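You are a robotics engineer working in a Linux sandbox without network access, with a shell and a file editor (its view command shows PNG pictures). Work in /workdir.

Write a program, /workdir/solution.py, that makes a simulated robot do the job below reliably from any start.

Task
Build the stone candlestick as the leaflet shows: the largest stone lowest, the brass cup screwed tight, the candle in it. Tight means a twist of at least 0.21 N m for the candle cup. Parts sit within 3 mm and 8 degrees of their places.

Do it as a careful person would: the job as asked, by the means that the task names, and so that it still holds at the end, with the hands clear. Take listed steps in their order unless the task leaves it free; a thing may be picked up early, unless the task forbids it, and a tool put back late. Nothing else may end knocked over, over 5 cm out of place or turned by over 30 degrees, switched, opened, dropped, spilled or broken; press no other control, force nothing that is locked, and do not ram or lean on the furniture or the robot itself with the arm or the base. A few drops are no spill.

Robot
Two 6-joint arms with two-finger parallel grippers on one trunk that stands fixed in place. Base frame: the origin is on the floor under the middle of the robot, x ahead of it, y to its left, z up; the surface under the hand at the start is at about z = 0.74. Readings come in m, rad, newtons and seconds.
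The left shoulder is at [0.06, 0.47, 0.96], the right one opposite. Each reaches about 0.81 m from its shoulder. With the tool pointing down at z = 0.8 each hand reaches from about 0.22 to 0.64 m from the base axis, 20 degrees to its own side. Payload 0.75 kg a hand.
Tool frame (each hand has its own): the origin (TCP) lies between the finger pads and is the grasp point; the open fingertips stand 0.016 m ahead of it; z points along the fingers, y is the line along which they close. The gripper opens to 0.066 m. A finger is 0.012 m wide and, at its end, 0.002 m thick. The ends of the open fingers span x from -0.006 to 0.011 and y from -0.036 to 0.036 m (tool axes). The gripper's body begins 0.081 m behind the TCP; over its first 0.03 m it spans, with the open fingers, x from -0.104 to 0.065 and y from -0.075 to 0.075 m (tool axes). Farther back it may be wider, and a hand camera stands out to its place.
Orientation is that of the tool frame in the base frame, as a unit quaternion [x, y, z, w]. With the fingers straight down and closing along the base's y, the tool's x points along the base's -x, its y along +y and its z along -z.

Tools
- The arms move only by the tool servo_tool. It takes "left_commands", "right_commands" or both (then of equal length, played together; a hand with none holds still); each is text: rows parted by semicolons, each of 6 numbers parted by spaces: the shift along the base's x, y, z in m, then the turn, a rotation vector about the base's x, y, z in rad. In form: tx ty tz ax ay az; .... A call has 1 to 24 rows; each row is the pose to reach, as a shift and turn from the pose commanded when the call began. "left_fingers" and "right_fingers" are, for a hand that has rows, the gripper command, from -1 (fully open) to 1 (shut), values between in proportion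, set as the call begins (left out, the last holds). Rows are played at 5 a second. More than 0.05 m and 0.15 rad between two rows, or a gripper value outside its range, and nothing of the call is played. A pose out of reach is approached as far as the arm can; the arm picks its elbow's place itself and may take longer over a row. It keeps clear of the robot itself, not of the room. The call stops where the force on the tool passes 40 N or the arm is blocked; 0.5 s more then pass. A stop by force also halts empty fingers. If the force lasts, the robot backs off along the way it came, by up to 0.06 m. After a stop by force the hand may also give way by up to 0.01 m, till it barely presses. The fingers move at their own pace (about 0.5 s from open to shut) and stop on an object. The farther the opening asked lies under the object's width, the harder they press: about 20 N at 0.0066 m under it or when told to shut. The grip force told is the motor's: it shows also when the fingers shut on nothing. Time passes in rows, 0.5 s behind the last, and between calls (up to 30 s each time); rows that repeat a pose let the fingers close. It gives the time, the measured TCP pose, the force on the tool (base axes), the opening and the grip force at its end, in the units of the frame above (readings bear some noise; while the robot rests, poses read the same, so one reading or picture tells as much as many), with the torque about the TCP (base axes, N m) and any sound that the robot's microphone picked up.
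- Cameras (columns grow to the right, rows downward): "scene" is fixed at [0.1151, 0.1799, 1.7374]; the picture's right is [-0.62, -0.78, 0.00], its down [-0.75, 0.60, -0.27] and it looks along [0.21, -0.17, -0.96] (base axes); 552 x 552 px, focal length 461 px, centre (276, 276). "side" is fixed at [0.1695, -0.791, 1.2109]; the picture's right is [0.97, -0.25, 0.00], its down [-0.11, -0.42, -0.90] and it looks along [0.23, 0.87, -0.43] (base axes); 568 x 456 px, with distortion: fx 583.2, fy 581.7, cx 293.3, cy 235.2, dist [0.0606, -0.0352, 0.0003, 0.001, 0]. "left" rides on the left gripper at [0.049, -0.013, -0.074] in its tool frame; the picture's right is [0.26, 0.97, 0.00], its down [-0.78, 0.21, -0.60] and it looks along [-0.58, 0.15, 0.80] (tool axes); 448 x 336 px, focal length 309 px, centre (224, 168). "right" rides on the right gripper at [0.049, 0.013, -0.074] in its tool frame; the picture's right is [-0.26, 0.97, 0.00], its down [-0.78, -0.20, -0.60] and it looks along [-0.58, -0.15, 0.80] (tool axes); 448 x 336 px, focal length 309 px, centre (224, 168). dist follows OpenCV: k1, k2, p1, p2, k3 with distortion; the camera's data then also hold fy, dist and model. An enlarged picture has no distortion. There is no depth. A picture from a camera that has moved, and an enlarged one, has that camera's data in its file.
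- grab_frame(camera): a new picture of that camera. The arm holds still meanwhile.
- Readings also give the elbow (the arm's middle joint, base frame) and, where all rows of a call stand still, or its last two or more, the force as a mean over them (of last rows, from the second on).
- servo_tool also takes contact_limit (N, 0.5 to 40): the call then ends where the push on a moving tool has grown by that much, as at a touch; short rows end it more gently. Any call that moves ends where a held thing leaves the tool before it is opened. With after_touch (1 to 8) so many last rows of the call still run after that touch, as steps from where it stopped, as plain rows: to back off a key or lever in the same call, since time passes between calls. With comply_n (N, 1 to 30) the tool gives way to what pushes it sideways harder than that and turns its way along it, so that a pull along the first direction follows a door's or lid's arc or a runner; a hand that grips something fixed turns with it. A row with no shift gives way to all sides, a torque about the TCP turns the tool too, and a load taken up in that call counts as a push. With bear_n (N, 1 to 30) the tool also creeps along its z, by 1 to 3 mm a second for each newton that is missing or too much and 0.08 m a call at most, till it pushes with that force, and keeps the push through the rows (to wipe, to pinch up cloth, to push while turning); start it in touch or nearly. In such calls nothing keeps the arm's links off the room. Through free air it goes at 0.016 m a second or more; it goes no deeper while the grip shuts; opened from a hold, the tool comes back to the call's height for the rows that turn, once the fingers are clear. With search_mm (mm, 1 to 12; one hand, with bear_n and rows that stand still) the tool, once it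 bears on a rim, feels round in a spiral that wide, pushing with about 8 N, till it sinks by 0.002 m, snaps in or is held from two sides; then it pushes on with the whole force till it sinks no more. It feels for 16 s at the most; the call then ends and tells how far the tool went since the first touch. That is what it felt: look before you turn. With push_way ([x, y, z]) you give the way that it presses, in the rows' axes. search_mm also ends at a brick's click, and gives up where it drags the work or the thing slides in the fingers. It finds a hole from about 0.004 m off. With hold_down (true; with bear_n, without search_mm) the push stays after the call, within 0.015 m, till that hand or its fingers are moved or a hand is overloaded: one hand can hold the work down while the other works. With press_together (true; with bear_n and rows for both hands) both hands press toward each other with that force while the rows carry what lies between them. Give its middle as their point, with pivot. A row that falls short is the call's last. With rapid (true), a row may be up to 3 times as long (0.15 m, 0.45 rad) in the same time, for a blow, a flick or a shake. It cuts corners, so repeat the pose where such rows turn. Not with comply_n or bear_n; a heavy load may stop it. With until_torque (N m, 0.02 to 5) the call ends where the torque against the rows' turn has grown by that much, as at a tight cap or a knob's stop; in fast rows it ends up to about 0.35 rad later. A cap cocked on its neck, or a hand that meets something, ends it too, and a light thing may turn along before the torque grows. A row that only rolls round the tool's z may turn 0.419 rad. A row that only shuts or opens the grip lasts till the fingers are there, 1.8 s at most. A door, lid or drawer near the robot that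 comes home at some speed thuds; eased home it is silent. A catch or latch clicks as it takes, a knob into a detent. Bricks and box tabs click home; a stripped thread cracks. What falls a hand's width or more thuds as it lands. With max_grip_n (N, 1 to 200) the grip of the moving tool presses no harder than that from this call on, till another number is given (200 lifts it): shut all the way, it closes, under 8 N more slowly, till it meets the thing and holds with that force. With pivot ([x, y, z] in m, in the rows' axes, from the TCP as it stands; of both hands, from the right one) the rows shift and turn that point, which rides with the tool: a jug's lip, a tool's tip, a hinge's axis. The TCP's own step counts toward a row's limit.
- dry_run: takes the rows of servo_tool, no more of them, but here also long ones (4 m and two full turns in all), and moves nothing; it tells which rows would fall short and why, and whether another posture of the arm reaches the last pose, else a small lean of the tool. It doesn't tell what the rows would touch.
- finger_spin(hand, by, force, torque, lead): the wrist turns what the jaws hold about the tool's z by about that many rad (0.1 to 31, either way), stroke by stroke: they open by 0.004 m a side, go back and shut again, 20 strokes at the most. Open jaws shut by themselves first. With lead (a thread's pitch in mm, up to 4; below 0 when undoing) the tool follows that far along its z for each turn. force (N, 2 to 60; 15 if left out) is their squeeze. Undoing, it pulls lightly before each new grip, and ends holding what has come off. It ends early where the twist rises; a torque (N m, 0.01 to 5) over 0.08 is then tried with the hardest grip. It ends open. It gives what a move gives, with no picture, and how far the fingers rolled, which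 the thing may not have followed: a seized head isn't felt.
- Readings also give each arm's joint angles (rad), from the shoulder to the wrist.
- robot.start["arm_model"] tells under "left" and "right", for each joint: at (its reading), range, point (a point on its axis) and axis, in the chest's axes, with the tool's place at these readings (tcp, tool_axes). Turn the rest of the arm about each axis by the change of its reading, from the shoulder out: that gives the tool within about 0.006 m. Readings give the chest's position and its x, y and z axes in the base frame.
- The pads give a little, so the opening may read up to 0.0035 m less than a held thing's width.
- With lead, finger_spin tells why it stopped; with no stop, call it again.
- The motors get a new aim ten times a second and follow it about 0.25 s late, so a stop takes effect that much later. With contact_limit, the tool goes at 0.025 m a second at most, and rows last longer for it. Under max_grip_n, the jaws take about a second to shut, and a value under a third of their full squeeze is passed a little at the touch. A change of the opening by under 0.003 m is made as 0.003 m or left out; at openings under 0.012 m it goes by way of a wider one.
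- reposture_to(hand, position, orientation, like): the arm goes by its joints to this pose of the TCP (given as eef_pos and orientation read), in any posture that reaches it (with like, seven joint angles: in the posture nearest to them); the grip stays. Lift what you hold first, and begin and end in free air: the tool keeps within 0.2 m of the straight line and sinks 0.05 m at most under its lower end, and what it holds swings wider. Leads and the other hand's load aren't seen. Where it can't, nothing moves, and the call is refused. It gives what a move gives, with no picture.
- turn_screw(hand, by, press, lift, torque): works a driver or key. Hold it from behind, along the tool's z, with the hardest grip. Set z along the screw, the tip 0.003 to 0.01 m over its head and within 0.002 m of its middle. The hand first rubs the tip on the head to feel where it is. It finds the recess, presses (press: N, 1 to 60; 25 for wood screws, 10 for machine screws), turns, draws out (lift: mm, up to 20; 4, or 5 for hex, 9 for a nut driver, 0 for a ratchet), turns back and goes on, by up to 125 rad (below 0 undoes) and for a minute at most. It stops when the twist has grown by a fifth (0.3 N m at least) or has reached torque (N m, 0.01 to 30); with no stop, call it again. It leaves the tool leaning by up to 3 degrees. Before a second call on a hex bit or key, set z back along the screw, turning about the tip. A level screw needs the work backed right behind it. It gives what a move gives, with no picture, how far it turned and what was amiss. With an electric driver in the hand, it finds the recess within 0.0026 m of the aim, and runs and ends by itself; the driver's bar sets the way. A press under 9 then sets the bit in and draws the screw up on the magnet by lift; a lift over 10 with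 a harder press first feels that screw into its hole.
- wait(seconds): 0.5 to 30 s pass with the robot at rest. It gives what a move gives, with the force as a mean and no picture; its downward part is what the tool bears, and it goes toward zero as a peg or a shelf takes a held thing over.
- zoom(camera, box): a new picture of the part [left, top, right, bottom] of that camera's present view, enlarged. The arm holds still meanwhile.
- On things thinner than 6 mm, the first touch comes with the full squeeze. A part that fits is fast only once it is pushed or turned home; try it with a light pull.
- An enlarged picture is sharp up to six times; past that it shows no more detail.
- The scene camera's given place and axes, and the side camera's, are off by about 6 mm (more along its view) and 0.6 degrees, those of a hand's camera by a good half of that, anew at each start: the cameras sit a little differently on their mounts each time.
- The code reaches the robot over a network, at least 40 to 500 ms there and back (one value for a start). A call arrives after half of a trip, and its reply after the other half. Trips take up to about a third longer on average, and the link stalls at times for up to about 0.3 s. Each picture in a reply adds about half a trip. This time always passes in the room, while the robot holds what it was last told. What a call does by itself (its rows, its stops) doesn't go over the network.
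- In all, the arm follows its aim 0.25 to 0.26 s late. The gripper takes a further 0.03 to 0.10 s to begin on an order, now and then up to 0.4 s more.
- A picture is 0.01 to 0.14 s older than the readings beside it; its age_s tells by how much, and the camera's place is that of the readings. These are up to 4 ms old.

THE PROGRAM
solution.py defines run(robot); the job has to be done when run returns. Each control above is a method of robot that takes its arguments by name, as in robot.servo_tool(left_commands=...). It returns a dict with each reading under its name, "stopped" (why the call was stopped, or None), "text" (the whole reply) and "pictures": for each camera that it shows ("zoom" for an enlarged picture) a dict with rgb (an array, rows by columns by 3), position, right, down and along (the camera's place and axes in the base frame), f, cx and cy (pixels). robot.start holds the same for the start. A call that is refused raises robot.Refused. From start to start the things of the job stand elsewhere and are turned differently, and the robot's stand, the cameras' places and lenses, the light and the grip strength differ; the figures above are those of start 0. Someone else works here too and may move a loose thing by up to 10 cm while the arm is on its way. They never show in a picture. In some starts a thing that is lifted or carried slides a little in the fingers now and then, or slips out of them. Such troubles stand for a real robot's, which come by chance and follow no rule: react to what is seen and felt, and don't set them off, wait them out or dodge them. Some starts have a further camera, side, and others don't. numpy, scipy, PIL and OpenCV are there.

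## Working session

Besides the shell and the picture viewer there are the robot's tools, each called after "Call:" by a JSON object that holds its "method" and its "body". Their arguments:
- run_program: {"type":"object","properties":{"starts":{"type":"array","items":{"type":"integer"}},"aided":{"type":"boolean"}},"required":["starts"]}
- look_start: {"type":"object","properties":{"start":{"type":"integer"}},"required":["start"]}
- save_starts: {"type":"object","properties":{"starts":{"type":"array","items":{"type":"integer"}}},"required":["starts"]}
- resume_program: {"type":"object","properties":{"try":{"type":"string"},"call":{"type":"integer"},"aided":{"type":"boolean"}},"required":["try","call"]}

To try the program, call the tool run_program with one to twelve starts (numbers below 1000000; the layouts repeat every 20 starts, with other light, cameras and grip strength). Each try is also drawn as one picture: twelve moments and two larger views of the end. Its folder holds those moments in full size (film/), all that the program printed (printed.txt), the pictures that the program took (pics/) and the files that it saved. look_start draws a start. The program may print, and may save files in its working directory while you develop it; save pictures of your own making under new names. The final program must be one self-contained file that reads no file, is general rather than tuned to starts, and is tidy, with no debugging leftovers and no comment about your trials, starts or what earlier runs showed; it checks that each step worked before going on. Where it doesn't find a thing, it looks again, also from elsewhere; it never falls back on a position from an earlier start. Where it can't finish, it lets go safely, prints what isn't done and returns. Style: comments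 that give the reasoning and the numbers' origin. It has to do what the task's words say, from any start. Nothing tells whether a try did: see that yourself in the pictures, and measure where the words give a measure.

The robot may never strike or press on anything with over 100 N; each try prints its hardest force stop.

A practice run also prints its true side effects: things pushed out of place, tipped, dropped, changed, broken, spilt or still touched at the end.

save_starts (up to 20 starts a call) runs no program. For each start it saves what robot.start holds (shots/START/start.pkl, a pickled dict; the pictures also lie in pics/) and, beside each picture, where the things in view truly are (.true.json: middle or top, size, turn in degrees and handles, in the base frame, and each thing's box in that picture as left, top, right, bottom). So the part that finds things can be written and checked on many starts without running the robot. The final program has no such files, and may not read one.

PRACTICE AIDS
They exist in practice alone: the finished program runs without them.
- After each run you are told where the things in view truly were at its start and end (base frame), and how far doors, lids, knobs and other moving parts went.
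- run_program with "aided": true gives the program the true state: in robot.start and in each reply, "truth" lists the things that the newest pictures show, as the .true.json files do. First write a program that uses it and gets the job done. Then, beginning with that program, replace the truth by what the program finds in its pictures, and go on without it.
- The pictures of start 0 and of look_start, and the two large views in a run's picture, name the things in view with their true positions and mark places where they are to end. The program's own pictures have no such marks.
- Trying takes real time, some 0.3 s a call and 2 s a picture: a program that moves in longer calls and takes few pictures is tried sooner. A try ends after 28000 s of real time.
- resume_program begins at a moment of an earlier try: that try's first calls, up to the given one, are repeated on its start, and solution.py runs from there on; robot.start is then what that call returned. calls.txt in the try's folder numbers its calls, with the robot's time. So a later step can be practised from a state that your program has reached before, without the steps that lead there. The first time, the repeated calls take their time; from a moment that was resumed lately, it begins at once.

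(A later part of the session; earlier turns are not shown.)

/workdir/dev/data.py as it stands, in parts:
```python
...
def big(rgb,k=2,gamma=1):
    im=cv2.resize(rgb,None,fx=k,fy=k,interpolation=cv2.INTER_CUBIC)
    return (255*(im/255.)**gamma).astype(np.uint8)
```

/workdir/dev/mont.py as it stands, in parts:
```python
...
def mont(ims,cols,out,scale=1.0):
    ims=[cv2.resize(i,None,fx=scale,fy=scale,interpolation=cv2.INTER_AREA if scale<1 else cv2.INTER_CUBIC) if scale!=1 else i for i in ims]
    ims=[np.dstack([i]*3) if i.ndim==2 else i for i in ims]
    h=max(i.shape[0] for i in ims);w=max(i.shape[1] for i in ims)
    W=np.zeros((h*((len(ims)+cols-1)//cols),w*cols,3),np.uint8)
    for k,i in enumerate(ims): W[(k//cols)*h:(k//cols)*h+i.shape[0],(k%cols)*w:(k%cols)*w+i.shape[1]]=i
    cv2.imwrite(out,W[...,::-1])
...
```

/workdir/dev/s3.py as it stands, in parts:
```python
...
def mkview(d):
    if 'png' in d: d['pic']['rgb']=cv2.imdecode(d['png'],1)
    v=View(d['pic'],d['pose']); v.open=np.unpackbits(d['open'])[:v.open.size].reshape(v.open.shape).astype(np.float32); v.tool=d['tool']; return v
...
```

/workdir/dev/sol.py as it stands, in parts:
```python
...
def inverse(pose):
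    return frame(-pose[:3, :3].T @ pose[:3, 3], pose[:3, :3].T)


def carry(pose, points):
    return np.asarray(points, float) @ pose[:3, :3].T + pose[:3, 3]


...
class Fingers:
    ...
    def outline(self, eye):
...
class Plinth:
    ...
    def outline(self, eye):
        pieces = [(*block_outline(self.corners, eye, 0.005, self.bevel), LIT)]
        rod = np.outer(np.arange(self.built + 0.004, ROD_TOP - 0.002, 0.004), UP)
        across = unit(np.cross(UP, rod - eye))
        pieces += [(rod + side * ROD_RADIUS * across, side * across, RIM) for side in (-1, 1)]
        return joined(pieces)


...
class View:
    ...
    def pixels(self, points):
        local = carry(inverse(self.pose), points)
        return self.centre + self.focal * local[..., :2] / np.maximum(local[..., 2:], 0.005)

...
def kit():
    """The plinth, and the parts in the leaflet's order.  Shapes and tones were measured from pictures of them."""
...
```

Call:
{"method": "run_program", "body": {"starts": [0,1,2,3,4,5,6,7,8,9,10,12], "aided": true}}

```text
start 0: the program ran to its end; ended at 469 s after 277 calls; force stops 0; side effects: none; picture: runs/019_start0/film.png
truly, at the start (base frame, m): slate plinth middle [0.498, -0.064, 0.816], turned -120.0 degrees; drilled stone middle [0.33, -0.087, 0.752], turned -84.0 degrees; drilled stone middle [0.465, 0.346, 0.759], turned -20.0 degrees; drilled stone middle [0.533, 0.113, 0.756], turned 60.0 degrees; drilled stone middle [0.334, 0.308, 0.757], turned 22.0 degrees; drilled stone middle [0.465, 0.223, 0.757], turned 12.0 degrees; wooden collar middle [0.352, -0.284, 0.761], turned 94.0 degrees; drip dish middle [0.437, -0.284, 0.76], turned 94.0 degrees; candle middle [0.447, -0.368, 0.798], turned 94.0 degrees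; candle cup middle [0.374, -0.338, 0.765], turned 157.0 degrees; fittings board middle [0.4, -0.326, 0.752], turned -86.0 degrees; stone board middle [0.415, 0.226, 0.744], turned -92.0 degrees; leaflet middle [0.721, -0.006, 0.873], turned -86.0 degrees
truly, at the end (base frame, m): slate plinth middle [0.403, -0.025, 0.816], turned -125.0 degrees; drilled stone middle [0.406, -0.024, 0.78], turned 56.0 degrees; drilled stone middle [0.403, -0.025, 0.803], turned -55.0 degrees; drilled stone middle [0.533, 0.113, 0.756], turned 60.0 degrees; drilled stone middle [0.334, 0.308, 0.757], turned 22.0 degrees; drilled stone middle [0.465, 0.223, 0.757], turned 12.0 degrees; wooden collar middle [0.352, -0.284, 0.761], turned 94.0 degrees; drip dish middle [0.437, -0.284, 0.76], turned 94.0 degrees; candle middle [0.447, -0.368, 0.798], turned 94.0 degrees; candle cup middle [0.374, -0.338, 0.765], turned 157.0 degrees; fittings board middle [0.4, -0.326, 0.752], turned -86.0 degrees
263 TROUBLE no hand can take the red stone where it lies
271 TROUBLE the plinth is not to be seen
274 TROUBLE the plinth is not to be seen
277 TROUBLE the plinth is not to be seen
RuntimeError: gave up

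start 1: the program ran to its end; ended at 938 s after 547 calls; force stops 0; side effects: none; picture: runs/019_start1/film.png
truly, at the start (base frame, m): slate plinth middle [0.55, 0.09, 0.816], turned -79.0 degrees; drilled stone middle [0.39, -0.004, 0.752], turned 131.0 degrees; drilled stone middle [0.5, 0.432, 0.759], turned 2.0 degrees; drilled stone middle [0.354, 0.101, 0.75], turned -111.0 degrees; drilled stone middle [0.43, 0.525, 0.749], turned 2.0 degrees; drilled stone middle [0.487, 0.351, 0.757], turned -136.0 degrees; wooden collar middle [0.412, -0.144, 0.761], turned 95.0 degrees; drip dish middle [0.497, -0.142, 0.76], turned 95.0 degrees; candle middle [0.51, -0.226, 0.798], turned 95.0 degrees; candle cup middle [0.421, -0.234, 0.765], turned 95.0 degrees; fittings board middle [0.461, -0.185, 0.752], turned -85.0 degrees; stone board middle [0.463, 0.34, 0.744], turned -81.0 degrees
truly, at the end (base frame, m): slate plinth middle [0.386, -0.034, 0.816], turned -81.0 degrees; drilled stone middle [0.386, -0.032, 0.78], turned 73.0 degrees; drilled stone middle [0.386, -0.034, 0.803], turned -56.0 degrees; drilled stone middle [0.386, -0.035, 0.824], turned -55.0 degrees; drilled stone middle [0.385, -0.034, 0.844], turned 125.0 degrees; drilled stone middle [0.386, -0.034, 0.863], turned 124.0 degrees; wooden collar middle [0.385, -0.034, 0.877], turned 120.0 degrees; drip dish middle [0.499, -0.139, 0.761], turned 93.0 degrees; candle middle [0.503, -0.232, 0.798], turned 99.0 degrees; candle cup middle [0.414, -0.245, 0.765], turned 98.0 degrees
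163 TROUBLE the grey stone has turned too far in the fingers
449 MISSED
461 MISSED
474 MISSED
487 MISSED
531 TROUBLE the drip dish slipped out of the fingers
541 TROUBLE the plinth is not to be seen
544 TROUBLE the plinth is not to be seen
547 TROUBLE the plinth is not to be seen
RuntimeError: gave up

start 2: the program ran to its end; ended at 1363 s after 734 calls; force stops 2, the hardest at 41 N; side effects: none; picture: runs/019_start2/film.png
truly, at the start (base frame, m): slate plinth middle [0.497, 0.041, 0.816], turned -98.0 degrees; drilled stone middle [0.523, 0.215, 0.76], turned 178.0 degrees; drilled stone middle [0.416, 0.4, 0.759], turned 6.0 degrees; drilled stone middle [0.299, 0.01, 0.75], turned -170.0 degrees; drilled stone middle [0.286, 0.347, 0.757], turned -69.0 degrees; drilled stone middle [0.36, 0.27, 0.757], turned 143.0 degrees; wooden collar middle [0.374, -0.17, 0.761], turned 86.0 degrees; drip dish middle [0.458, -0.18, 0.76], turned 86.0 degrees; candle middle [0.457, -0.265, 0.798], turned 86.0 degrees; candle cup middle [0.368, -0.259, 0.765], turned 86.0 degrees; fittings board middle [0.415, -0.218, 0.752], turned -94.0 degrees; stone board middle [0.386, 0.305, 0.744], turned -77.0 degrees
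truly, at the end (base frame, m): slate plinth middle [0.351, -0.07, 0.816], turned -99.0 degrees; drilled stone middle [0.351, -0.069, 0.78], turned 109.0 degrees; drilled stone middle [0.351, -0.071, 0.803], turned 110.0 degrees; drilled stone middle [0.351, -0.072, 0.824], turned -138.0 degrees; drilled stone middle [0.351, -0.07, 0.844], turned 110.0 degrees; drilled stone middle [0.351, -0.071, 0.863], turned 11.0 degrees; wooden collar middle [0.351, -0.071, 0.877], turned 55.0 degrees; drip dish middle [0.351, -0.07, 0.886], turned 72.0 degrees; candle middle [0.449, -0.275, 0.798], turned 90.0 degrees; candle cup middle [0.351, -0.07, 0.901], turned -142.0 degrees; stone board middle [0.385, 0.305, 0.744], turned -77.0 degrees
185 TROUBLE the grey stone is not where it was
238 TROUBLE the left hand met something on its way
297 TROUBLE the left hand met something on its way
612 MISSED
719 TROUBLE the cup is not in its place
728 TROUBLE the plinth is not to be seen
731 TROUBLE the plinth is not to be seen
734 TROUBLE the plinth is not to be seen
RuntimeError: gave up

start 3: the program ran to its end; ended at 397 s after 233 calls; force stops 0; side effects: none; picture: runs/019_start3/film.png
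truly, at the start (base frame, m): slate plinth middle [0.476, -0.011, 0.816], turned 1.0 degrees; drilled stone middle [0.477, 0.128, 0.76], turned 108.0 degrees; drilled stone middle [0.363, 0.384, 0.757], turned 95.0 degrees; drilled stone middle [0.534, 0.228, 0.758], turned 14.0 degrees; drilled stone middle [0.333, 0.039, 0.749], turned 50.0 degrees; drilled stone middle [0.455, 0.259, 0.757], turned -16.0 degrees; wooden collar middle [0.38, -0.222, 0.761], turned 88.0 degrees; drip dish middle [0.465, -0.231, 0.76], turned 88.0 degrees; candle middle [0.466, -0.316, 0.798], turned 88.0 degrees; candle cup middle [0.37, -0.273, 0.765], turned -114.0 degrees; stone board middle [0.443, 0.249, 0.744], turned -88.0 degrees; fittings board middle [0.423, -0.269, 0.752], turned -92.0 degrees
truly, at the end (base frame, m): slate plinth middle [0.366, -0.039, 0.816], turned -2.0 degrees; drilled stone middle [0.417, -0.008, 0.78], turned 113.0 degrees; drilled stone middle [0.363, 0.384, 0.757], turned 95.0 degrees; drilled stone middle [0.534, 0.228, 0.758], turned 14.0 degrees; drilled stone middle [0.359, 0.154, 0.757], turned -152.0 degrees; drilled stone middle [0.455, 0.259, 0.757], turned -16.0 degrees; wooden collar middle [0.38, -0.222, 0.761], turned 88.0 degrees; drip dish middle [0.465, -0.231, 0.76], turned 88.0 degrees; candle middle [0.466, -0.316, 0.798], turned 88.0 degrees; candle cup middle [0.37, -0.273, 0.765], turned -114.0 degrees
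168 MISSED
175 TROUBLE the grey stone has turned too far in the fingers
189 TROUBLE the grey stone slipped out of the fingers
225 TROUBLE the grey stone slipped out of the fingers
RuntimeError: not found

start 4: the program ran to its end; ended at 875 s after 487 calls; force stops 0; side effects: none; picture: runs/019_start4/film.png
truly, at the start (base frame, m): slate plinth middle [0.465, -0.063, 0.816], turned -89.0 degrees; drilled stone middle [0.455, 0.1, 0.76], turned 43.0 degrees; drilled stone middle [0.42, 0.309, 0.759], turned 12.0 degrees; drilled stone middle [0.339, -0.177, 0.75], turned 163.0 degrees; drilled stone middle [0.32, 0.122, 0.757], turned -95.0 degrees; drilled stone middle [0.394, 0.178, 0.757], turned -10.0 degrees; wooden collar middle [0.364, -0.278, 0.761], turned 94.0 degrees; drip dish middle [0.449, -0.278, 0.76], turned 94.0 degrees; candle middle [0.459, -0.362, 0.798], turned 94.0 degrees; candle cup middle [0.369, -0.368, 0.765], turned 94.0 degrees; stone board middle [0.399, 0.212, 0.744], turned -71.0 degrees; fittings board middle [0.411, -0.32, 0.752], turned -86.0 degrees; leaflet middle [0.742, -0.097, 0.873], turned -86.0 degrees
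truly, at the end (base frame, m): slate plinth middle [0.374, -0.045, 0.816], turned -85.0 degrees; drilled stone middle [0.375, -0.046, 0.78], turned -59.0 degrees; drilled stone middle [0.375, -0.044, 0.803], turned -59.0 degrees; drilled stone middle [0.374, -0.047, 0.824], turned -127.0 degrees; drilled stone middle [0.375, -0.046, 0.844], turned -59.0 degrees; drilled stone middle [0.374, -0.045, 0.863], turned -60.0 degrees; wooden collar middle [0.374, -0.045, 0.877], turned 133.0 degrees; drip dish middle [0.478, -0.269, 0.752], turned -35.0 degrees; candle middle [0.453, -0.366, 0.798], turned 97.0 degrees; candle cup middle [0.37, -0.312, 0.763], turned -168.0 degrees; fittings board middle [0.403, -0.327, 0.752], turned -83.0 degrees
475 TROUBLE the cup is not in its place
RuntimeError: not found

start 5: the program ran to its end; ended at 1162 s after 639 calls; force stops 0; side effects: cairn grey is still touched; picture: runs/019_start5/film.png
truly, at the start (base frame, m): slate plinth middle [0.456, -0.006, 0.816], turned -53.0 degrees; drilled stone middle [0.489, 0.214, 0.752], turned -103.0 degrees; drilled stone middle [0.317, 0.441, 0.759], turned 57.0 degrees; drilled stone middle [0.337, 0.22, 0.758], turned 161.0 degrees; drilled stone middle [0.284, 0.001, 0.749], turned 102.0 degrees; drilled stone middle [0.384, 0.289, 0.757], turned -121.0 degrees; wooden collar middle [0.323, -0.167, 0.761], turned 84.0 degrees; drip dish middle [0.407, -0.181, 0.76], turned 84.0 degrees; candle middle [0.404, -0.266, 0.798], turned 84.0 degrees; candle cup middle [0.36, -0.237, 0.765], turned -25.0 degrees; fittings board middle [0.363, -0.217, 0.752], turned -96.0 degrees; stone board middle [0.345, 0.325, 0.744], turned -99.0 degrees; leaflet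 middle [0.719, 0.085, 0.873], turned -84.0 degrees
truly, at the end (base frame, m): slate plinth middle [0.375, -0.034, 0.816], turned -49.0 degrees; drilled stone middle [0.378, -0.041, 0.936], turned -37.0 degrees; drilled stone middle [0.317, 0.441, 0.759], turned 57.0 degrees; drilled stone middle [0.337, 0.22, 0.758], turned 161.0 degrees; drilled stone middle [0.283, 0.117, 0.749], turned 76.0 degrees; drilled stone middle [0.384, 0.289, 0.757], turned -121.0 degrees; wooden collar middle [0.323, -0.167, 0.761], turned 84.0 degrees; drip dish middle [0.407, -0.181, 0.76], turned 84.0 degrees; candle middle [0.404, -0.266, 0.798], turned 84.0 degrees; candle cup middle [0.36, -0.237, 0.765], turned -25.0 degrees; fittings board middle [0.363, -0.217, 0.752], turned -96.0 degrees; leaflet middle [0.719, 0.085, 0.873], turned -84.0 degrees; stone board middle [0.345, 0.325, 0.744], turned -99.0 degrees
175 MISSED
189 MISSED
203 MISSED
217 MISSED
229 MISSED
241 MISSED
245 TROUBLE the grey stone does not go on
301 MISSED
315 MISSED
329 MISSED
343 MISSED
357 MISSED
371 MISSED
375 TROUBLE the grey stone does not go on
441 MISSED
455 MISSED
469 MISSED
482 MISSED
494 MISSED
508 MISSED
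511 TROUBLE the grey stone does not go on
566 MISSED
580 MISSED
594 MISSED
608 MISSED
622 MISSED
635 MISSED
639 TROUBLE the grey stone does not go on
RuntimeError: gave up

start 6: the program ran to its end; ended at 1124 s after 630 calls; force stops 0; side effects: cairn cup is still touched; picture: runs/019_start6/film.png
truly, at the start (base frame, m): slate plinth middle [0.526, -0.085, 0.816], turned -151.0 degrees; drilled stone middle [0.536, 0.078, 0.752], turned -144.0 degrees; drilled stone middle [0.424, 0.312, 0.759], turned -1.0 degrees; drilled stone middle [0.362, -0.07, 0.75], turned 42.0 degrees; drilled stone middle [0.278, 0.212, 0.757], turned 103.0 degrees; drilled stone middle [0.432, 0.226, 0.757], turned 20.0 degrees; wooden collar middle [0.374, -0.286, 0.761], turned 88.0 degrees; drip dish middle [0.459, -0.294, 0.76], turned 88.0 degrees; candle middle [0.461, -0.379, 0.798], turned 88.0 degrees; candle cup middle [0.359, -0.352, 0.765], turned -121.0 degrees; stone board middle [0.382, 0.221, 0.744], turned -84.0 degrees; fittings board middle [0.417, -0.332, 0.752], turned -92.0 degrees
truly, at the end (base frame, m): slate plinth middle [0.388, -0.04, 0.816], turned -160.0 degrees; drilled stone middle [0.388, -0.042, 0.78], turned -55.0 degrees; drilled stone middle [0.388, -0.04, 0.803], turned -61.0 degrees; drilled stone middle [0.388, -0.039, 0.824], turned 51.0 degrees; drilled stone middle [0.388, -0.041, 0.844], turned -60.0 degrees; drilled stone middle [0.386, -0.041, 0.863], turned -51.0 degrees; wooden collar middle [0.387, -0.04, 0.877], turned -132.0 degrees; drip dish middle [0.345, 0.082, 0.75], turned -110.0 degrees; candle middle [0.455, -0.382, 0.798], turned 90.0 degrees; candle cup middle [0.062, -0.087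, 0.154], turned -53.0 degrees; fittings board middle [0.41, -0.337, 0.752], turned -90.0 degrees
171 TROUBLE the fingers do not get round the grey stone
258 MISSED
268 MISSED
280 MISSED
615 TROUBLE the cup is not in its place
624 TROUBLE the plinth is not to be seen
627 TROUBLE the plinth is not to be seen
630 TROUBLE the plinth is not to be seen
RuntimeError: gave up

start 7: the program ran to its end; ended at 900 s after 500 calls; force stops 0; side effects: none; picture: runs/019_start7/film.png
truly, at the start (base frame, m): slate plinth middle [0.571, 0.064, 0.816], turned -156.0 degrees; drilled stone middle [0.51, 0.229, 0.758], turned -179.0 degrees; drilled stone middle [0.493, 0.51, 0.755], turned -9.0 degrees; drilled stone middle [0.346, 0.117, 0.75], turned -127.0 degrees; drilled stone middle [0.397, 0.349, 0.757], turned 82.0 degrees; drilled stone middle [0.467, 0.393, 0.757], turned -5.0 degrees; wooden collar middle [0.411, -0.121, 0.761], turned 87.0 degrees; drip dish middle [0.496, -0.13, 0.76], turned 87.0 degrees; candle middle [0.497, -0.215, 0.798], turned 87.0 degrees; candle cup middle [0.435, -0.174, 0.765], turned -93.0 degrees; stone board middle [0.46, 0.365, 0.744], turned -90.0 degrees; fittings board middle [0.454, -0.168, 0.752], turned -93.0 degrees
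truly, at the end (base frame, m): slate plinth middle [0.377, 0.014, 0.816], turned -144.0 degrees; drilled stone middle [0.376, 0.016, 0.78], turned 103.0 degrees; drilled stone middle [0.377, 0.014, 0.803], turned -55.0 degrees; drilled stone middle [0.377, 0.014, 0.824], turned -56.0 degrees; drilled stone middle [0.392, 0.348, 0.757], turned 86.0 degrees; drilled stone middle [0.467, 0.393, 0.757], turned -5.0 degrees; wooden collar middle [0.411, -0.121, 0.761], turned 87.0 degrees; drip dish middle [0.496, -0.13, 0.76], turned 87.0 degrees; candle middle [0.497, -0.215, 0.798], turned 87.0 degrees; candle cup middle [0.435, -0.174, 0.765], turned -93.0 degrees; stone board middle [0.46, 0.365, 0.744], turned -90.0 degrees
33 TROUBLE the plinth was moved while the arm was gauged
202 TROUBLE the grey stone is not where it was
242 TROUBLE the grey stone has turned too far in the fingers
305 MISSED
319 MISSED
333 MISSED
390 MISSED
402 MISSED
487 TROUBLE the tan stone slipped out of the fingers
494 TROUBLE the plinth is not to be seen
497 TROUBLE the plinth is not to be seen
500 TROUBLE the plinth is not to be seen
RuntimeError: gave up

start 8: the program ran to its end; ended at 892 s after 513 calls; force stops 0; side effects: none; picture: runs/019_start8/film.png
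truly, at the start (base frame, m): slate plinth middle [0.464, -0.079, 0.816], turned 35.0 degrees; drilled stone middle [0.316, 0.087, 0.758], turned -168.0 degrees; drilled stone middle [0.398, 0.351, 0.759], turned 179.0 degrees; drilled stone middle [0.509, 0.13, 0.758], turned 144.0 degrees; drilled stone middle [0.305, 0.353, 0.757], turned -78.0 degrees; drilled stone middle [0.407, 0.194, 0.757], turned 6.0 degrees; wooden collar middle [0.365, -0.277, 0.761], turned 91.0 degrees; drip dish middle [0.45, -0.281, 0.76], turned 91.0 degrees; candle middle [0.457, -0.366, 0.798], turned 91.0 degrees; candle cup middle [0.355, -0.355, 0.765], turned -131.0 degrees; fittings board middle [0.411, -0.321, 0.752], turned -89.0 degrees; stone board middle [0.392, 0.23, 0.744], turned -86.0 degrees
truly, at the end (base frame, m): slate plinth middle [0.397, -0.035, 0.816], turned 41.0 degrees; drilled stone middle [0.397, -0.037, 0.78], turned -49.0 degrees; drilled stone middle [0.398, -0.035, 0.803], turned -51.0 degrees; drilled stone middle [0.396, -0.036, 0.824], turned 128.0 degrees; drilled stone middle [0.397, -0.035, 0.844], turned 126.0 degrees; drilled stone middle [0.397, -0.036, 0.863], turned -51.0 degrees; wooden collar middle [0.398, -0.036, 0.877], turned 129.0 degrees; drip dish middle [0.397, -0.035, 0.886], turned 109.0 degrees; candle middle [0.451, -0.368, 0.798], turned 93.0 degrees; candle cup middle [0.397, -0.035, 0.903], turned -63.0 degrees; fittings board middle [0.404, -0.326, 0.752], turned -87.0 degrees
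258 MISSED
495 TROUBLE the cup is not in its place
507 TROUBLE the plinth is not to be seen
510 TROUBLE the plinth is not to be seen
513 TROUBLE the plinth is not to be seen
RuntimeError: gave up

start 9: the program ran to its end; ended at 927 s after 538 calls; force stops 0; side effects: none; picture: runs/019_start9/film.png
truly, at the start (base frame, m): slate plinth middle [0.498, 0.006, 0.816], turned 33.0 degrees; drilled stone middle [0.321, 0.068, 0.752], turned 133.0 degrees; drilled stone middle [0.468, 0.409, 0.759], turned -16.0 degrees; drilled stone middle [0.297, -0.049, 0.75], turned -116.0 degrees; drilled stone middle [0.432, 0.176, 0.752], turned -70.0 degrees; drilled stone middle [0.419, 0.332, 0.757], turned -120.0 degrees; wooden collar middle [0.373, -0.165, 0.761], turned 92.0 degrees; drip dish middle [0.459, -0.167, 0.76], turned 92.0 degrees; candle middle [0.467, -0.251, 0.798], turned 92.0 degrees; candle cup middle [0.377, -0.255, 0.765], turned 92.0 degrees; fittings board middle [0.42, -0.208, 0.752], turned -88.0 degrees; stone board middle [0.404, 0.333, 0.744], turned -99.0 degrees
truly, at the end (base frame, m): slate plinth middle [0.368, -0.018, 0.816], turned 38.0 degrees; drilled stone middle [0.369, -0.017, 0.78], turned 120.0 degrees; drilled stone middle [0.367, -0.018, 0.803], turned -59.0 degrees; drilled stone middle [0.369, -0.019, 0.824], turned -123.0 degrees; drilled stone middle [0.368, -0.019, 0.844], turned -61.0 degrees; drilled stone middle [0.369, -0.019, 0.863], turned 122.0 degrees; wooden collar middle [0.368, -0.017, 0.877], turned 104.0 degrees; drip dish middle [0.368, -0.018, 0.886], turned 102.0 degrees; candle middle [0.46, -0.259, 0.798], turned 95.0 degrees; candle cup middle [0.37, -0.266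, 0.765], turned 95.0 degrees; stone board middle [0.403, 0.333, 0.744], turned -99.0 degrees
231 MISSED
450 MISSED
501 MISSED
525 TROUBLE the cup is not where it was
532 TROUBLE the plinth is not to be seen
535 TROUBLE the plinth is not to be seen
538 TROUBLE the plinth is not to be seen
RuntimeError: gave up

start 10: the program ran to its end; ended at 1430 s after 799 calls; force stops 0; side effects: none; picture: runs/019_start10/film.png
truly, at the start (base frame, m): slate plinth middle [0.447, -0.103, 0.816], turned -128.0 degrees; drilled stone middle [0.428, 0.07, 0.757], turned 122.0 degrees; drilled stone middle [0.413, 0.329, 0.759], turned 98.0 degrees; drilled stone middle [0.293, -0.123, 0.75], turned 168.0 degrees; drilled stone middle [0.294, -0.048, 0.749], turned -24.0 degrees; drilled stone middle [0.33, 0.179, 0.757], turned 77.0 degrees; wooden collar middle [0.325, -0.278, 0.761], turned 86.0 degrees; drip dish middle [0.409, -0.289, 0.76], turned 86.0 degrees; candle middle [0.409, -0.374, 0.798], turned 86.0 degrees; candle cup middle [0.319, -0.368, 0.765], turned 86.0 degrees; fittings board middle [0.367, -0.326, 0.752], turned -94.0 degrees; stone board middle [0.335, 0.224, 0.744], turned -103.0 degrees; leaflet middle [0.716, -0.066, 0.873], turned -107.0 degrees
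truly, at the end (base frame, m): slate plinth middle [0.374, -0.05, 0.816], turned -148.0 degrees; drilled stone middle [0.375, -0.048, 0.78], turned 81.0 degrees; drilled stone middle [0.373, -0.05, 0.803], turned 102.0 degrees; drilled stone middle [0.374, -0.051, 0.824], turned -140.0 degrees; drilled stone middle [0.374, -0.05, 0.844], turned -76.0 degrees; drilled stone middle [0.375, -0.05, 0.863], turned 104.0 degrees; wooden collar middle [0.374, -0.05, 0.877], turned 112.0 degrees; drip dish middle [0.374, -0.05, 0.886], turned 100.0 degrees; candle middle [0.403, -0.379, 0.798], turned 89.0 degrees; candle cup middle [0.374, -0.05, 0.903], turned -89.0 degrees; fittings board middle [0.359, -0.333, 0.752], turned -91.0 degrees
207 MISSED
219 MISSED
232 MISSED
246 MISSED
259 MISSED
270 MISSED
274 TROUBLE the grey stone does not go on
318 TROUBLE the grey stone has turned too far in the fingers
371 MISSED
424 MISSED
433 MISSED
527 MISSED
575 MISSED
628 MISSED
641 MISSED
728 MISSED
737 MISSED
749 MISSED
783 TROUBLE the plinth is not where it was
793 TROUBLE the plinth is not to be seen
796 TROUBLE the plinth is not to be seen
799 TROUBLE the plinth is not to be seen
RuntimeError: gave up

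start 12: the program ran to its end; ended at 1239 s after 672 calls; force stops 0; side effects: cairn white is still touched; picture: runs/019_start12/film.png
truly, at the start (base frame, m): slate plinth middle [0.447, -0.111, 0.816], turned -99.0 degrees; drilled stone middle [0.522, 0.084, 0.757], turned -79.0 degrees; drilled stone middle [0.427, 0.281, 0.759], turned -1.0 degrees; drilled stone middle [0.298, 0.305, 0.758], turned -28.0 degrees; drilled stone middle [0.412, 0.402, 0.749], turned -39.0 degrees; drilled stone middle [0.353, 0.196, 0.757], turned -91.0 degrees; wooden collar middle [0.375, -0.269, 0.761], turned 83.0 degrees; drip dish middle [0.459, -0.283, 0.76], turned 83.0 degrees; candle middle [0.454, -0.368, 0.798], turned 83.0 degrees; candle cup middle [0.377, -0.346, 0.765], turned -147.0 degrees; fittings board middle [0.415, -0.318, 0.752], turned -97.0 degrees; stone board middle [0.385, 0.191, 0.744], turned -84.0 degrees
truly, at the end (base frame, m): slate plinth middle [0.385, -0.04, 0.816], turned -98.0 degrees; drilled stone middle [0.385, -0.041, 0.78], turned -59.0 degrees; drilled stone middle [0.385, -0.034, 0.926], turned -60.0 degrees; drilled stone middle [0.285, 0.303, 0.758], turned -26.0 degrees; drilled stone middle [0.412, 0.402, 0.749], turned -39.0 degrees; drilled stone middle [0.344, 0.196, 0.757], turned -88.0 degrees; wooden collar middle [0.375, -0.269, 0.761], turned 83.0 degrees; drip dish middle [0.459, -0.283, 0.76], turned 83.0 degrees; candle middle [0.454, -0.368, 0.798], turned 83.0 degrees; candle cup middle [0.377, -0.346, 0.765], turned -147.0 degrees; stone board middle [0.376, 0.192, 0.744], turned -82.0 degrees; fittings board middle [0.415, -0.318, 0.752], turned -97.0 degrees; leaflet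 middle [0.719, -0.017, 0.873], turned -78.0 degrees
140 MISSED
154 MISSED
166 MISSED
180 MISSED
194 MISSED
205 MISSED
209 TROUBLE the grey stone does not go on
301 MISSED
311 MISSED
324 MISSED
338 MISSED
353 MISSED
366 MISSED
371 TROUBLE the white stone does not go on
422 MISSED
435 MISSED
449 MISSED
458 MISSED
470 MISSED
484 MISSED
487 TROUBLE the white stone does not go on
540 MISSED
551 MISSED
564 MISSED
577 MISSED
589 MISSED
599 MISSED
603 TROUBLE the white stone does not go on
654 MISSED
669 MISSED
672 TROUBLE the white stone has turned too far in the fingers
RuntimeError: gave up
```

```bash
cd /workdir; grep -v land runs/019_start5/trace.txt | head -75 | cut -c1-170; cat dev/v7.py
```

```text
9 survey [454.8 -13.3] missing []
9 == grey stone
9 spot [380. -40.] ['tan stone']
35 gauge left [2.27 2.58 2.16 2.94 1.47 2.9 ] [-1.48 0.15 -0.2 5.86 -1.05 -0.05]
42   examine tan stone [0.79 0.52] [4.5 -2.7 -3.8] mm [1.7 3.7 160.1] deg at [283.6 -8.3 745.7] lean 3.0
42  take tan stone left cost 1.42 slant 0.0
45   near [0.79 0.51 0.63] [0.1 -0.7 -0. ] mm [0.1 -2. -0.3] deg
49   near [0.73 0.52 0.71] [-0. 0.6 1.9] mm [1. -0.2 -1.4] deg
55   near [0.76 0.4 0.59] [0.2 -0.8 -0.3] mm [-2.3 0.4 1.8] deg
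55   waist in tool [5. 0.9 11.9]
59   in hand 0.79 [-0.3 0.3 -1.8] mm [-0.3 2.1 2.5] deg gap 41.2
59  put down tan stone [282. 110. 749.5] cost 1.5 5
64   in hand 0.86 [0.8 -0.3 -1.2] mm [0.6 1.1 -1.6] deg gap 41.2
69 spot [380. -40.] []
69 slide left 0.54 0.6 [454.8 -13.3] [380. -40.]
74  rod 0.83 [0.2 0.5 -0.3] mm [-0.1 -0.1 0.1] deg
79  gap 7.2
89 survey [373. -42.1] missing []
114 gauge left [3.56 2.79 4.51 4.2 2.68] [-1.14 0.17 -0.11 5.87 -1.19 0.34]
139 gauge right [2.45 2.2 3.62 1.66 2.72] [-0.66 0.03 0.12 2.07 -0.86 -2.42]
148   examine grey stone [0.94 0.93] [-1.6 0.4 -2.4] mm [-0.1 -0. 0.3] deg at [485.4 210.5 749.6] lean 0.0
148  take grey stone left cost 1.51 slant 26.0
151   near [0.93 0.93 0.93] [0.4 -0.1 -0.1] mm [-0.2 -0. -0.1] deg
157   near [0.92 0.93 0.91] [-0.1 0.1 0.1] mm [-0.1 -0.3 0.2] deg
157   waist in tool [4.9 -0.4 9.7]
161   in hand 0.94 [0. 0.1 -0.1] mm [0.1 -0.1 -0.7] deg gap 54.4
166   in hand 0.91 [0. -0.1 0.1] mm [-0. -0.2 0.5] deg gap 54.4
168   in hand 0.93 [-0. 0. 0.] mm [-0. 0.1 -0.2] deg gap 54.4
169   watch 0.9 [0.7 0.5 0. ] mm [-0.1 -0.3 -0.1] deg
169   sight 0.98 [0.1 -0.1 0. ] mm [0.2 0.1 -0.1] deg foot [2.8 1.6 14.3] lean 0.2
169       truth [2. -3. 918.] tilt 0
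175   in hand 0.91 [-0. 0. 0.1] mm [0. -0.1 -0. ] deg gap 54.4
175   started [1.2 -3.6 -0.3] hand 914.5
175   MISSED
176   watch 0.89 [0.9 0.3 -0. ] mm [-0.1 -0.3 -0. ] deg
176       truth [0. -7. 904.] tilt 1
182   in hand 0.91 [0. -0. -0.] mm [0.1 0.2 0. ] deg gap 54.4
183   watch 0.9 [0.6 0.7 0. ] mm [-0.1 -0.3 0. ] deg
183   sight 0.98 [0.1 -0.2 0.1] mm [0.1 0.1 -0. ] deg foot [-0. 0.2 21.8] lean 0.7
183       truth [-1. -4. 926.] tilt 1
189   in hand 0.91 [0.2 0. -0.2] mm [-0.1 5. -0.1] deg gap 54.4
189   started [1.1 -0.7 -1.3] hand 913.3
189   MISSED
190   watch 0.91 [0.9 0.3 -0. ] mm [-0.1 -0.3 0. ] deg
190       truth [0. -5. 903.] tilt 5
196   in hand 0.96 [0.1 0.1 -0.1] mm [0.1 0.2 -0.3] deg gap 54.4
197   watch 0.89 [0.7 0.6 0. ] mm [-0.1 -0.3 0. ] deg
197   sight 0.98 [0.1 -0.7 0.2] mm [-0.1 -0. -0. ] deg foot [1.9 -1.6 27.1] lean 1.6
197       truth [2. -5. 931.] tilt 1
203   in hand 0.95 [0.1 -0. -0.1] mm [-0.1 1.6 0.4] deg gap 54.4
203   started [1.1 0. -1.7] hand 912.5
203   MISSED
204   watch 0.9 [0.8 0.2 -0. ] mm [-0.1 -0.3 0. ] deg
204       truth [1. -3. 902.] tilt 1
210   in hand 0.9 [0.2 0. -0.2] mm [-0.2 0.1 -0.4] deg gap 54.4
211   watch 0.89 [0.6 0.7 0. ] mm [-0.1 -0.3 -0. ] deg
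211   sight 0.99 [-0.1 -0. -0.2] mm [0.1 0. -0. ] deg foot [-0.1 -0.7 13.5] lean 0.6
211       truth [-2. -5. 918.] tilt 1
217   in hand 0.88 [0. -0. -0.] mm [-0. 1. 0.3] deg gap 54.4
217   started [1.5 -0.2 -1.2] hand 913.1
217   MISSED
218   watch 0.9 [0.8 0.2 -0. ] mm [-0.1 -0.3 0. ] deg
218       truth [-1. -4. 903.] tilt 1
224   in hand 0.87 [0. -0. 0.] mm [0.1 0. -0. ] deg gap 54.4
225   watch 0.91 [0.7 0.7 0. ] mm [-0.1 -0.3 0. ] deg
225   sight 0.97 [-0. 0. -0.] mm [0.1 0. -0. ] deg foot [0.1 -1.2 26.6] lean 1.0
225       truth [-2. -5. 931.] tilt 1
229   in hand 0.88 [-0.1 0. 0.1] mm [-0. 0.1 -0.1] deg gap 54.4
229   started [0.7 -4. 0. ] hand 914.2
229   MISSED
230   watch 0.88 [0.8 0.3 -0. ] mm [-0.1 -0.3 -0. ] deg
230       truth [-1. -8. 904.] tilt 1
236   in hand 0.89 [0.1 -0. -0.1] mm [-0. 0.2 -0.1] deg gap 54.4
237   watch 0.89 [0.6 0.5 0. ] mm [-0.1 -0.3 0. ] deg
237   sight 0.98 [-0. -0.1 -0.1] mm [0. -0. 0.] deg foot [1.6 -1.3 25.9] lean 0.9
from learn import *
from s3 import mkview
D=pickle.load(open(sys.argv[1]+'/dev.pkl','rb')); tags=sys.argv[2].split(',')
L=[d for d in D if d['tag'] in tags]; print(len(L),[(round(d['pic']['f'])) for d in L])
mont([big(mkview(d).rgb,1,0.8) for d in L][:12],4,'/tmp/a.png')
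```

```bash
cd /workdir && for s in 0 1 2 3 4 5 6 7 8 9 10 12; do echo "--$s"; grep -E "^[0-9]+ gauge" runs/019_start$s/trace.txt | cut -c1-120; done
```

```text
--0
34 gauge right [2.49 1. 1.04 1.29 2.82 0.91] [-0.06 0.39 -0.28 -1.41 -0.94 -0.31]
93 gauge left [1.2 1.05 1.78 1.71 1.54] [-0.76 0.11 -0.59 2.59 -0.42 1.7 ]
138 gauge left [4.01 2.75 1.32 1.93 3.43 1.49] [-0.87 0.24 -0.56 2.56 -0.51 1.58]
163 gauge right [1.38 1.95 3.4 2.36 2.31 3.21] [-0.13 0.27 -0.15 -1.44 -1.01 -0.31]
--1
33 gauge left [1.77 1.58 3.52 1.66 1.43 2.5 ] [0.5 0.19 -0.18 -1.14 0.18 -0.9 ]
113 gauge left [1.4 1.14 1.34 1.04 1.85 1.57] [0.69 0.13 -0.14 -1.12 0.19 -0.72]
138 gauge right [1.71 1.68 1.21 2.9 2.15 4.82] [-0.38 -0.17 0.18 0.84 0.48 -2.28]
--2
33 gauge right [2.12 2.34 1.32 1.45 1.37 1.41] [-0.34 -0.24 -0.49 4.23 2.96 2.53]
95 gauge left [1.64 1.59 1.18 3.26 2.48 1.99] [1.38 -0.47 -0.14 -1.18 -0.22 1.39]
139 gauge left [0.78 1.72 1.21 1.85 1.11 2.12] [1.46 -0.18 -0.13 -1.17 -0.28 1.4 ]
164 gauge right [1.47 1.91 3.01 2.22 2.55 1.99] [-0.22 0.27 -0.78 4.31 2.97 2.71]
--3
34 gauge left [1.98 2.04 2.7 3.18 3.3 2.5 ] [1.37 -0.18 -0.65 -2.7 0.78 4.78]
108 gauge left [0.85 2.07 1.49 3.22 1.32] [1.49 0.36 -0.69 -2.72 0.72 4.94]
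133 gauge right [1.02 2.31 2.52 2.43 2.35 3.5 ] [0.63 -0.11 -0.31 0.87 -1.14 2.28]
--4
33 gauge left [2.14 1.14 1.49 1.98 0.89 2.06] [-0.13 0.08 0.34 0.08 -0.84 -3.73]
77 gauge left [1.73 2.78 2.72 4.14 1.81 1.16] [-0.31 -0.03 0.38 0.1 -0.85 -3.86]
102 gauge right [1.86 2.07 4.12 1.3 1.48] [-0.19 0.41 -0.16 0.76 -1.38 0.2 ]
--5
35 gauge left [2.27 2.58 2.16 2.94 1.47 2.9 ] [-1.48 0.15 -0.2 5.86 -1.05 -0.05]
114 gauge left [3.56 2.79 4.51 4.2 2.68] [-1.14 0.17 -0.11 5.87 -1.19 0.34]
139 gauge right [2.45 2.2 3.62 1.66 2.72] [-0.66 0.03 0.12 2.07 -0.86 -2.42]
--6
33 gauge right [1.48 2.15 2.13 1.86 1.74 1.89] [0.92 -0.24 0.37 -1.53 -0.71 -2.5 ]
112 gauge left [3.4 2.52 0.98 2.07 1.6 1.4 ] [0.61 -0.2 -0.27 0.77 -1.5 0.5 ]
137 gauge right [2.12 1.68 1.14 4.79 2.38 2.2 ] [0.99 0.01 0.35 -1.55 -0.71 -2.51]
--7
61 gauge left [2.96 3.6 2.65 2.59 2.2 2.14] [1.03 0.5 0.19 -0.73 -1.46 -0.18]
154 gauge left [2.11 1.64 1.69 2.03 2.11 1.17] [1.26 0.24 0.27 -0.67 -1.42 0.09]
179 gauge right [1.89 2.28 1.73 1.81 1.2 ] [-0.37 0.18 -0.37 2.79 2.68 -1.96]
--8
34 gauge left [3.03 2.31 2.75 1.34 1.68 2.04] [-0.63 0.12 -0.64 1.91 2.56 4.35]
77 gauge left [3.39 2.66 3.64 1.8 1.52 1.91] [-0.74 0.56 -0.67 1.93 2.56 4.24]
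102 gauge right [1.12 0.99 1.21 3.3 1.67 2.91] [-0.07 -0.02 -0.19 0.11 -0.74 1.57]
--9
34 gauge left [4.04 3.83 2.88 3.87 3.24 3.4 ] [1.73 -0.03 -0.02 -3.48 0.87 0.86]
91 gauge right [1.53 2.86 2.37 2.37 3.83 2.52] [0.13 0.46 0.19 -0.74 -0.1 -1.12]
171 gauge left [1.31 1.65 2.25 3.17 2.86] [1.51 0.4 0.05 -3.49 0.57 0.74]
196 gauge right [4.53 4.81 2.31 3.2 4.8 4.22] [0.06 0.64 0.13 -0.65 -0.07 -1.06]
--10
33 gauge left [1.94 2.11 1.79 2. 2.42 2.45] [-0.65 -0.1 0.04 1.69 1.19 -1.17]
146 gauge left [2.22 2.75 2.62 2.5 1.98] [-0.6 -0.07 0.24 1.69 1.04 -1.04]
171 gauge right [1.99 1.28 1.16 1.81 1.29 2.34] [0.46 0.46 0.17 -2.31 -0.98 0.88]
--12
34 gauge left [2.01 2.7 1.35 1.27 2.89] [-0.16 -0.02 0.2 -0.73 0.28 1.02]
76 gauge left [1.61 3.04 1.13 1.37 1.5 2.03] [-0.41 -0.13 0.09 -0.72 0.42 0.86]
101 gauge right [2.7 1.74 2.57 1.95] [-1.93 0.1 -0.47 5.16 -1.92 0.03]
```

```bash
cd /workdir && cat dev/v6.py dev/s3.py | head -60; python3 - <<'E'
import pickle
D=pickle.load(open('runs/019_start5/dev.pkl','rb'))
print([(i,d['tag'],d['n']) for i,d in enumerate(D)][:50])
E
```

```text
from learn import *
from s3 import mkview
import sol
K={p.name:p for p in kit()[1]}; PL=kit()[0]
def show(path,sel=None,cols=4,k=1):
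    D=pickle.load(open(path,'rb')); print([(i,d['tag']) for i,d in enumerate(D)]); ims=[]
    for i in (sel or range(len(D))):
        d=D[i]; v=mkview(d); im=draw((K[d['part']] if 'part' in d else PL).shape,d['fit'],v,k,0.8) if d.get('fit') is not None else big(v.rgb,k,0.8)
        cv2.putText(im,f"{i} {d['tag']}",(4,16),0,.5,(255,255,0),1); ims.append(im)
    mont(ims,cols,'/tmp/a.png')
if __name__=='__main__': show(sys.argv[1]+'/dev.pkl',eval(sys.argv[2]) if len(sys.argv)>2 else None)
from learn import *
import sol
SZ=dict(grey=(86,55,24),white=(75,52,22),red=(66,46,21),tan=(56,42,19),black=(46,37,18))
M0=pickle.load(open('dev/stones0.pkl','rb'))
def mkview(d):
    if 'png' in d: d['pic']['rgb']=cv2.imdecode(d['png'],1)
    v=View(d['pic'],d['pose']); v.open=np.unpackbits(d['open'])[:v.open.size].reshape(v.open.shape).astype(np.float32); v.tool=d['tool']; return v
if __name__=='__main__':
  ims=[]
  for s in (14,15):
    D=pickle.load(open(f'runs/009_start{s}/dev.pkl','rb'))
    for k in SZ:
        L=[d for d in D if d.get('part')==k+' stone']
        if not L or (s==14 and k=='white'): continue
        S=Stone(*M0[k]); V=[mkview(d) for d in L]; t=L[0]['truth']; P0,T0=L[0]['plinth']
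        g=L[0]['guess'].copy(); g[:3,:3]=turn(z=np.radians(t['yaw'])); g[2,3]=np.mean(t['foot_top_z'])
        f=Fit(S,g,V,[.005]*3+[.05,.05,.1],.006)
        print(s,k,round(f.match,2),(f.pose[:3,3]-g[:3,3])*1000,np.degrees(step_between(g,f.pose)[3:]))
        for v in V:
            h=Fit(S,f.pose,[v],[.003]*3+[.05]*3,.002); d=step_between(f.pose,h.pose); print('    ',round(h.match,2),d[:3]*1000,np.degrees(d[3:]),'along',(d[:3]@unit(f.pose[:3,3]-v.eye)*1000).round(1), 'el',np.degrees(np.arcsin(unit(v.eye-f.pose[:3,3])[2])).round())
        ims+=[draw(S,f.pose,v,2,crop=190) for v in V[::2]]
  mont(ims[:15],5,'/tmp/a.png')
[(0, 'tile', 9), (1, 'tile', 9), (2, 'tile', 9), (3, 'gauge', 14), (4, 'gauge', 17), (5, 'gauge', 20), (6, 'gauge', 23), (7, 'gauge', 26), (8, 'gauge', 29), (9, 'exam', 42), (10, 'exam', 42), (11, 'near', 45), (12, 'near', 49), (13, 'near', 55), (14, 'held', 59), (15, 'held', 64), (16, 'rod', 74), (17, 'tile', 89), (18, 'tile', 89), (19, 'tile', 89), (20, 'gauge', 93), (21, 'gauge', 96), (22, 'gauge', 99), (23, 'gauge', 102), (24, 'gauge', 105), (25, 'gauge', 108), (26, 'gauge', 118), (27, 'gauge', 121), (28, 'gauge', 124), (29, 'gauge', 127), (30, 'gauge', 130), (31, 'gauge', 133), (32, 'exam', 148), (33, 'exam', 148), (34, 'near', 151), (35, 'near', 157), (36, 'held', 161), (37, 'held', 166), (38, 'held', 168), (39, 'side', 169), (40, 'held', 175), (41, 'side', 176), (42, 'held', 182), (43, 'side', 183), (44, 'held', 189), (45, 'side', 190), (46, 'held', 196), (47, 'side', 197), (48, 'held', 203), (49, 'side', 204)]
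```

```bash
cd /workdir && cat > dev/v8.py <<'E'
"""montage with part and plinth overlays: v8.py RUNDIR [idx] cols k"""
from learn import *
from s3 import mkview
K={p.name:p for p in kit()[1]}; PL=kit()[0]
def over(im,shape,pose,v,k,col):
    p,n,_=shape.outline(carry(inverse(pose),v.eye))
    for u in v.pixels(carry(pose,p))*k: cv2.circle(im,(int(u[0]),int(u[1])),1,col,-1)
def show(path,sel,cols=2,k=2):
    D=pickle.load(open(path+'/dev.pkl','rb')); ims=[]
    if isinstance(sel,range): sel=[i for i,d in enumerate(D) if d['n'] in sel]
    for i in sel:
        d=D[i]; v=mkview(d); im=np.ascontiguousarray(big(v.rgb,k,0.8))
        if d.get('fit') is not None: over(im,(K[d['part']] if 'part' in d else PL).shape,d['fit'],v,k,(0,255,0))
        if d.get('plinth') is not None: over(im,PL.shape,d['plinth'],v,k,(255,0,255))
        cv2.putText(im,f"{i} {d['tag']} n{d['n']}",(4,16),0,.5,(255,255,0),1); ims.append(im)
    mont(ims,cols,'/tmp/a.png')
if __name__=='__main__': show(sys.argv[1],eval(sys.argv[2]),*map(eval,sys.argv[3:]))
E
python3 dev/v8.py runs/019_start5 "[42,43,44,45]"
```

```text
(no output)
```

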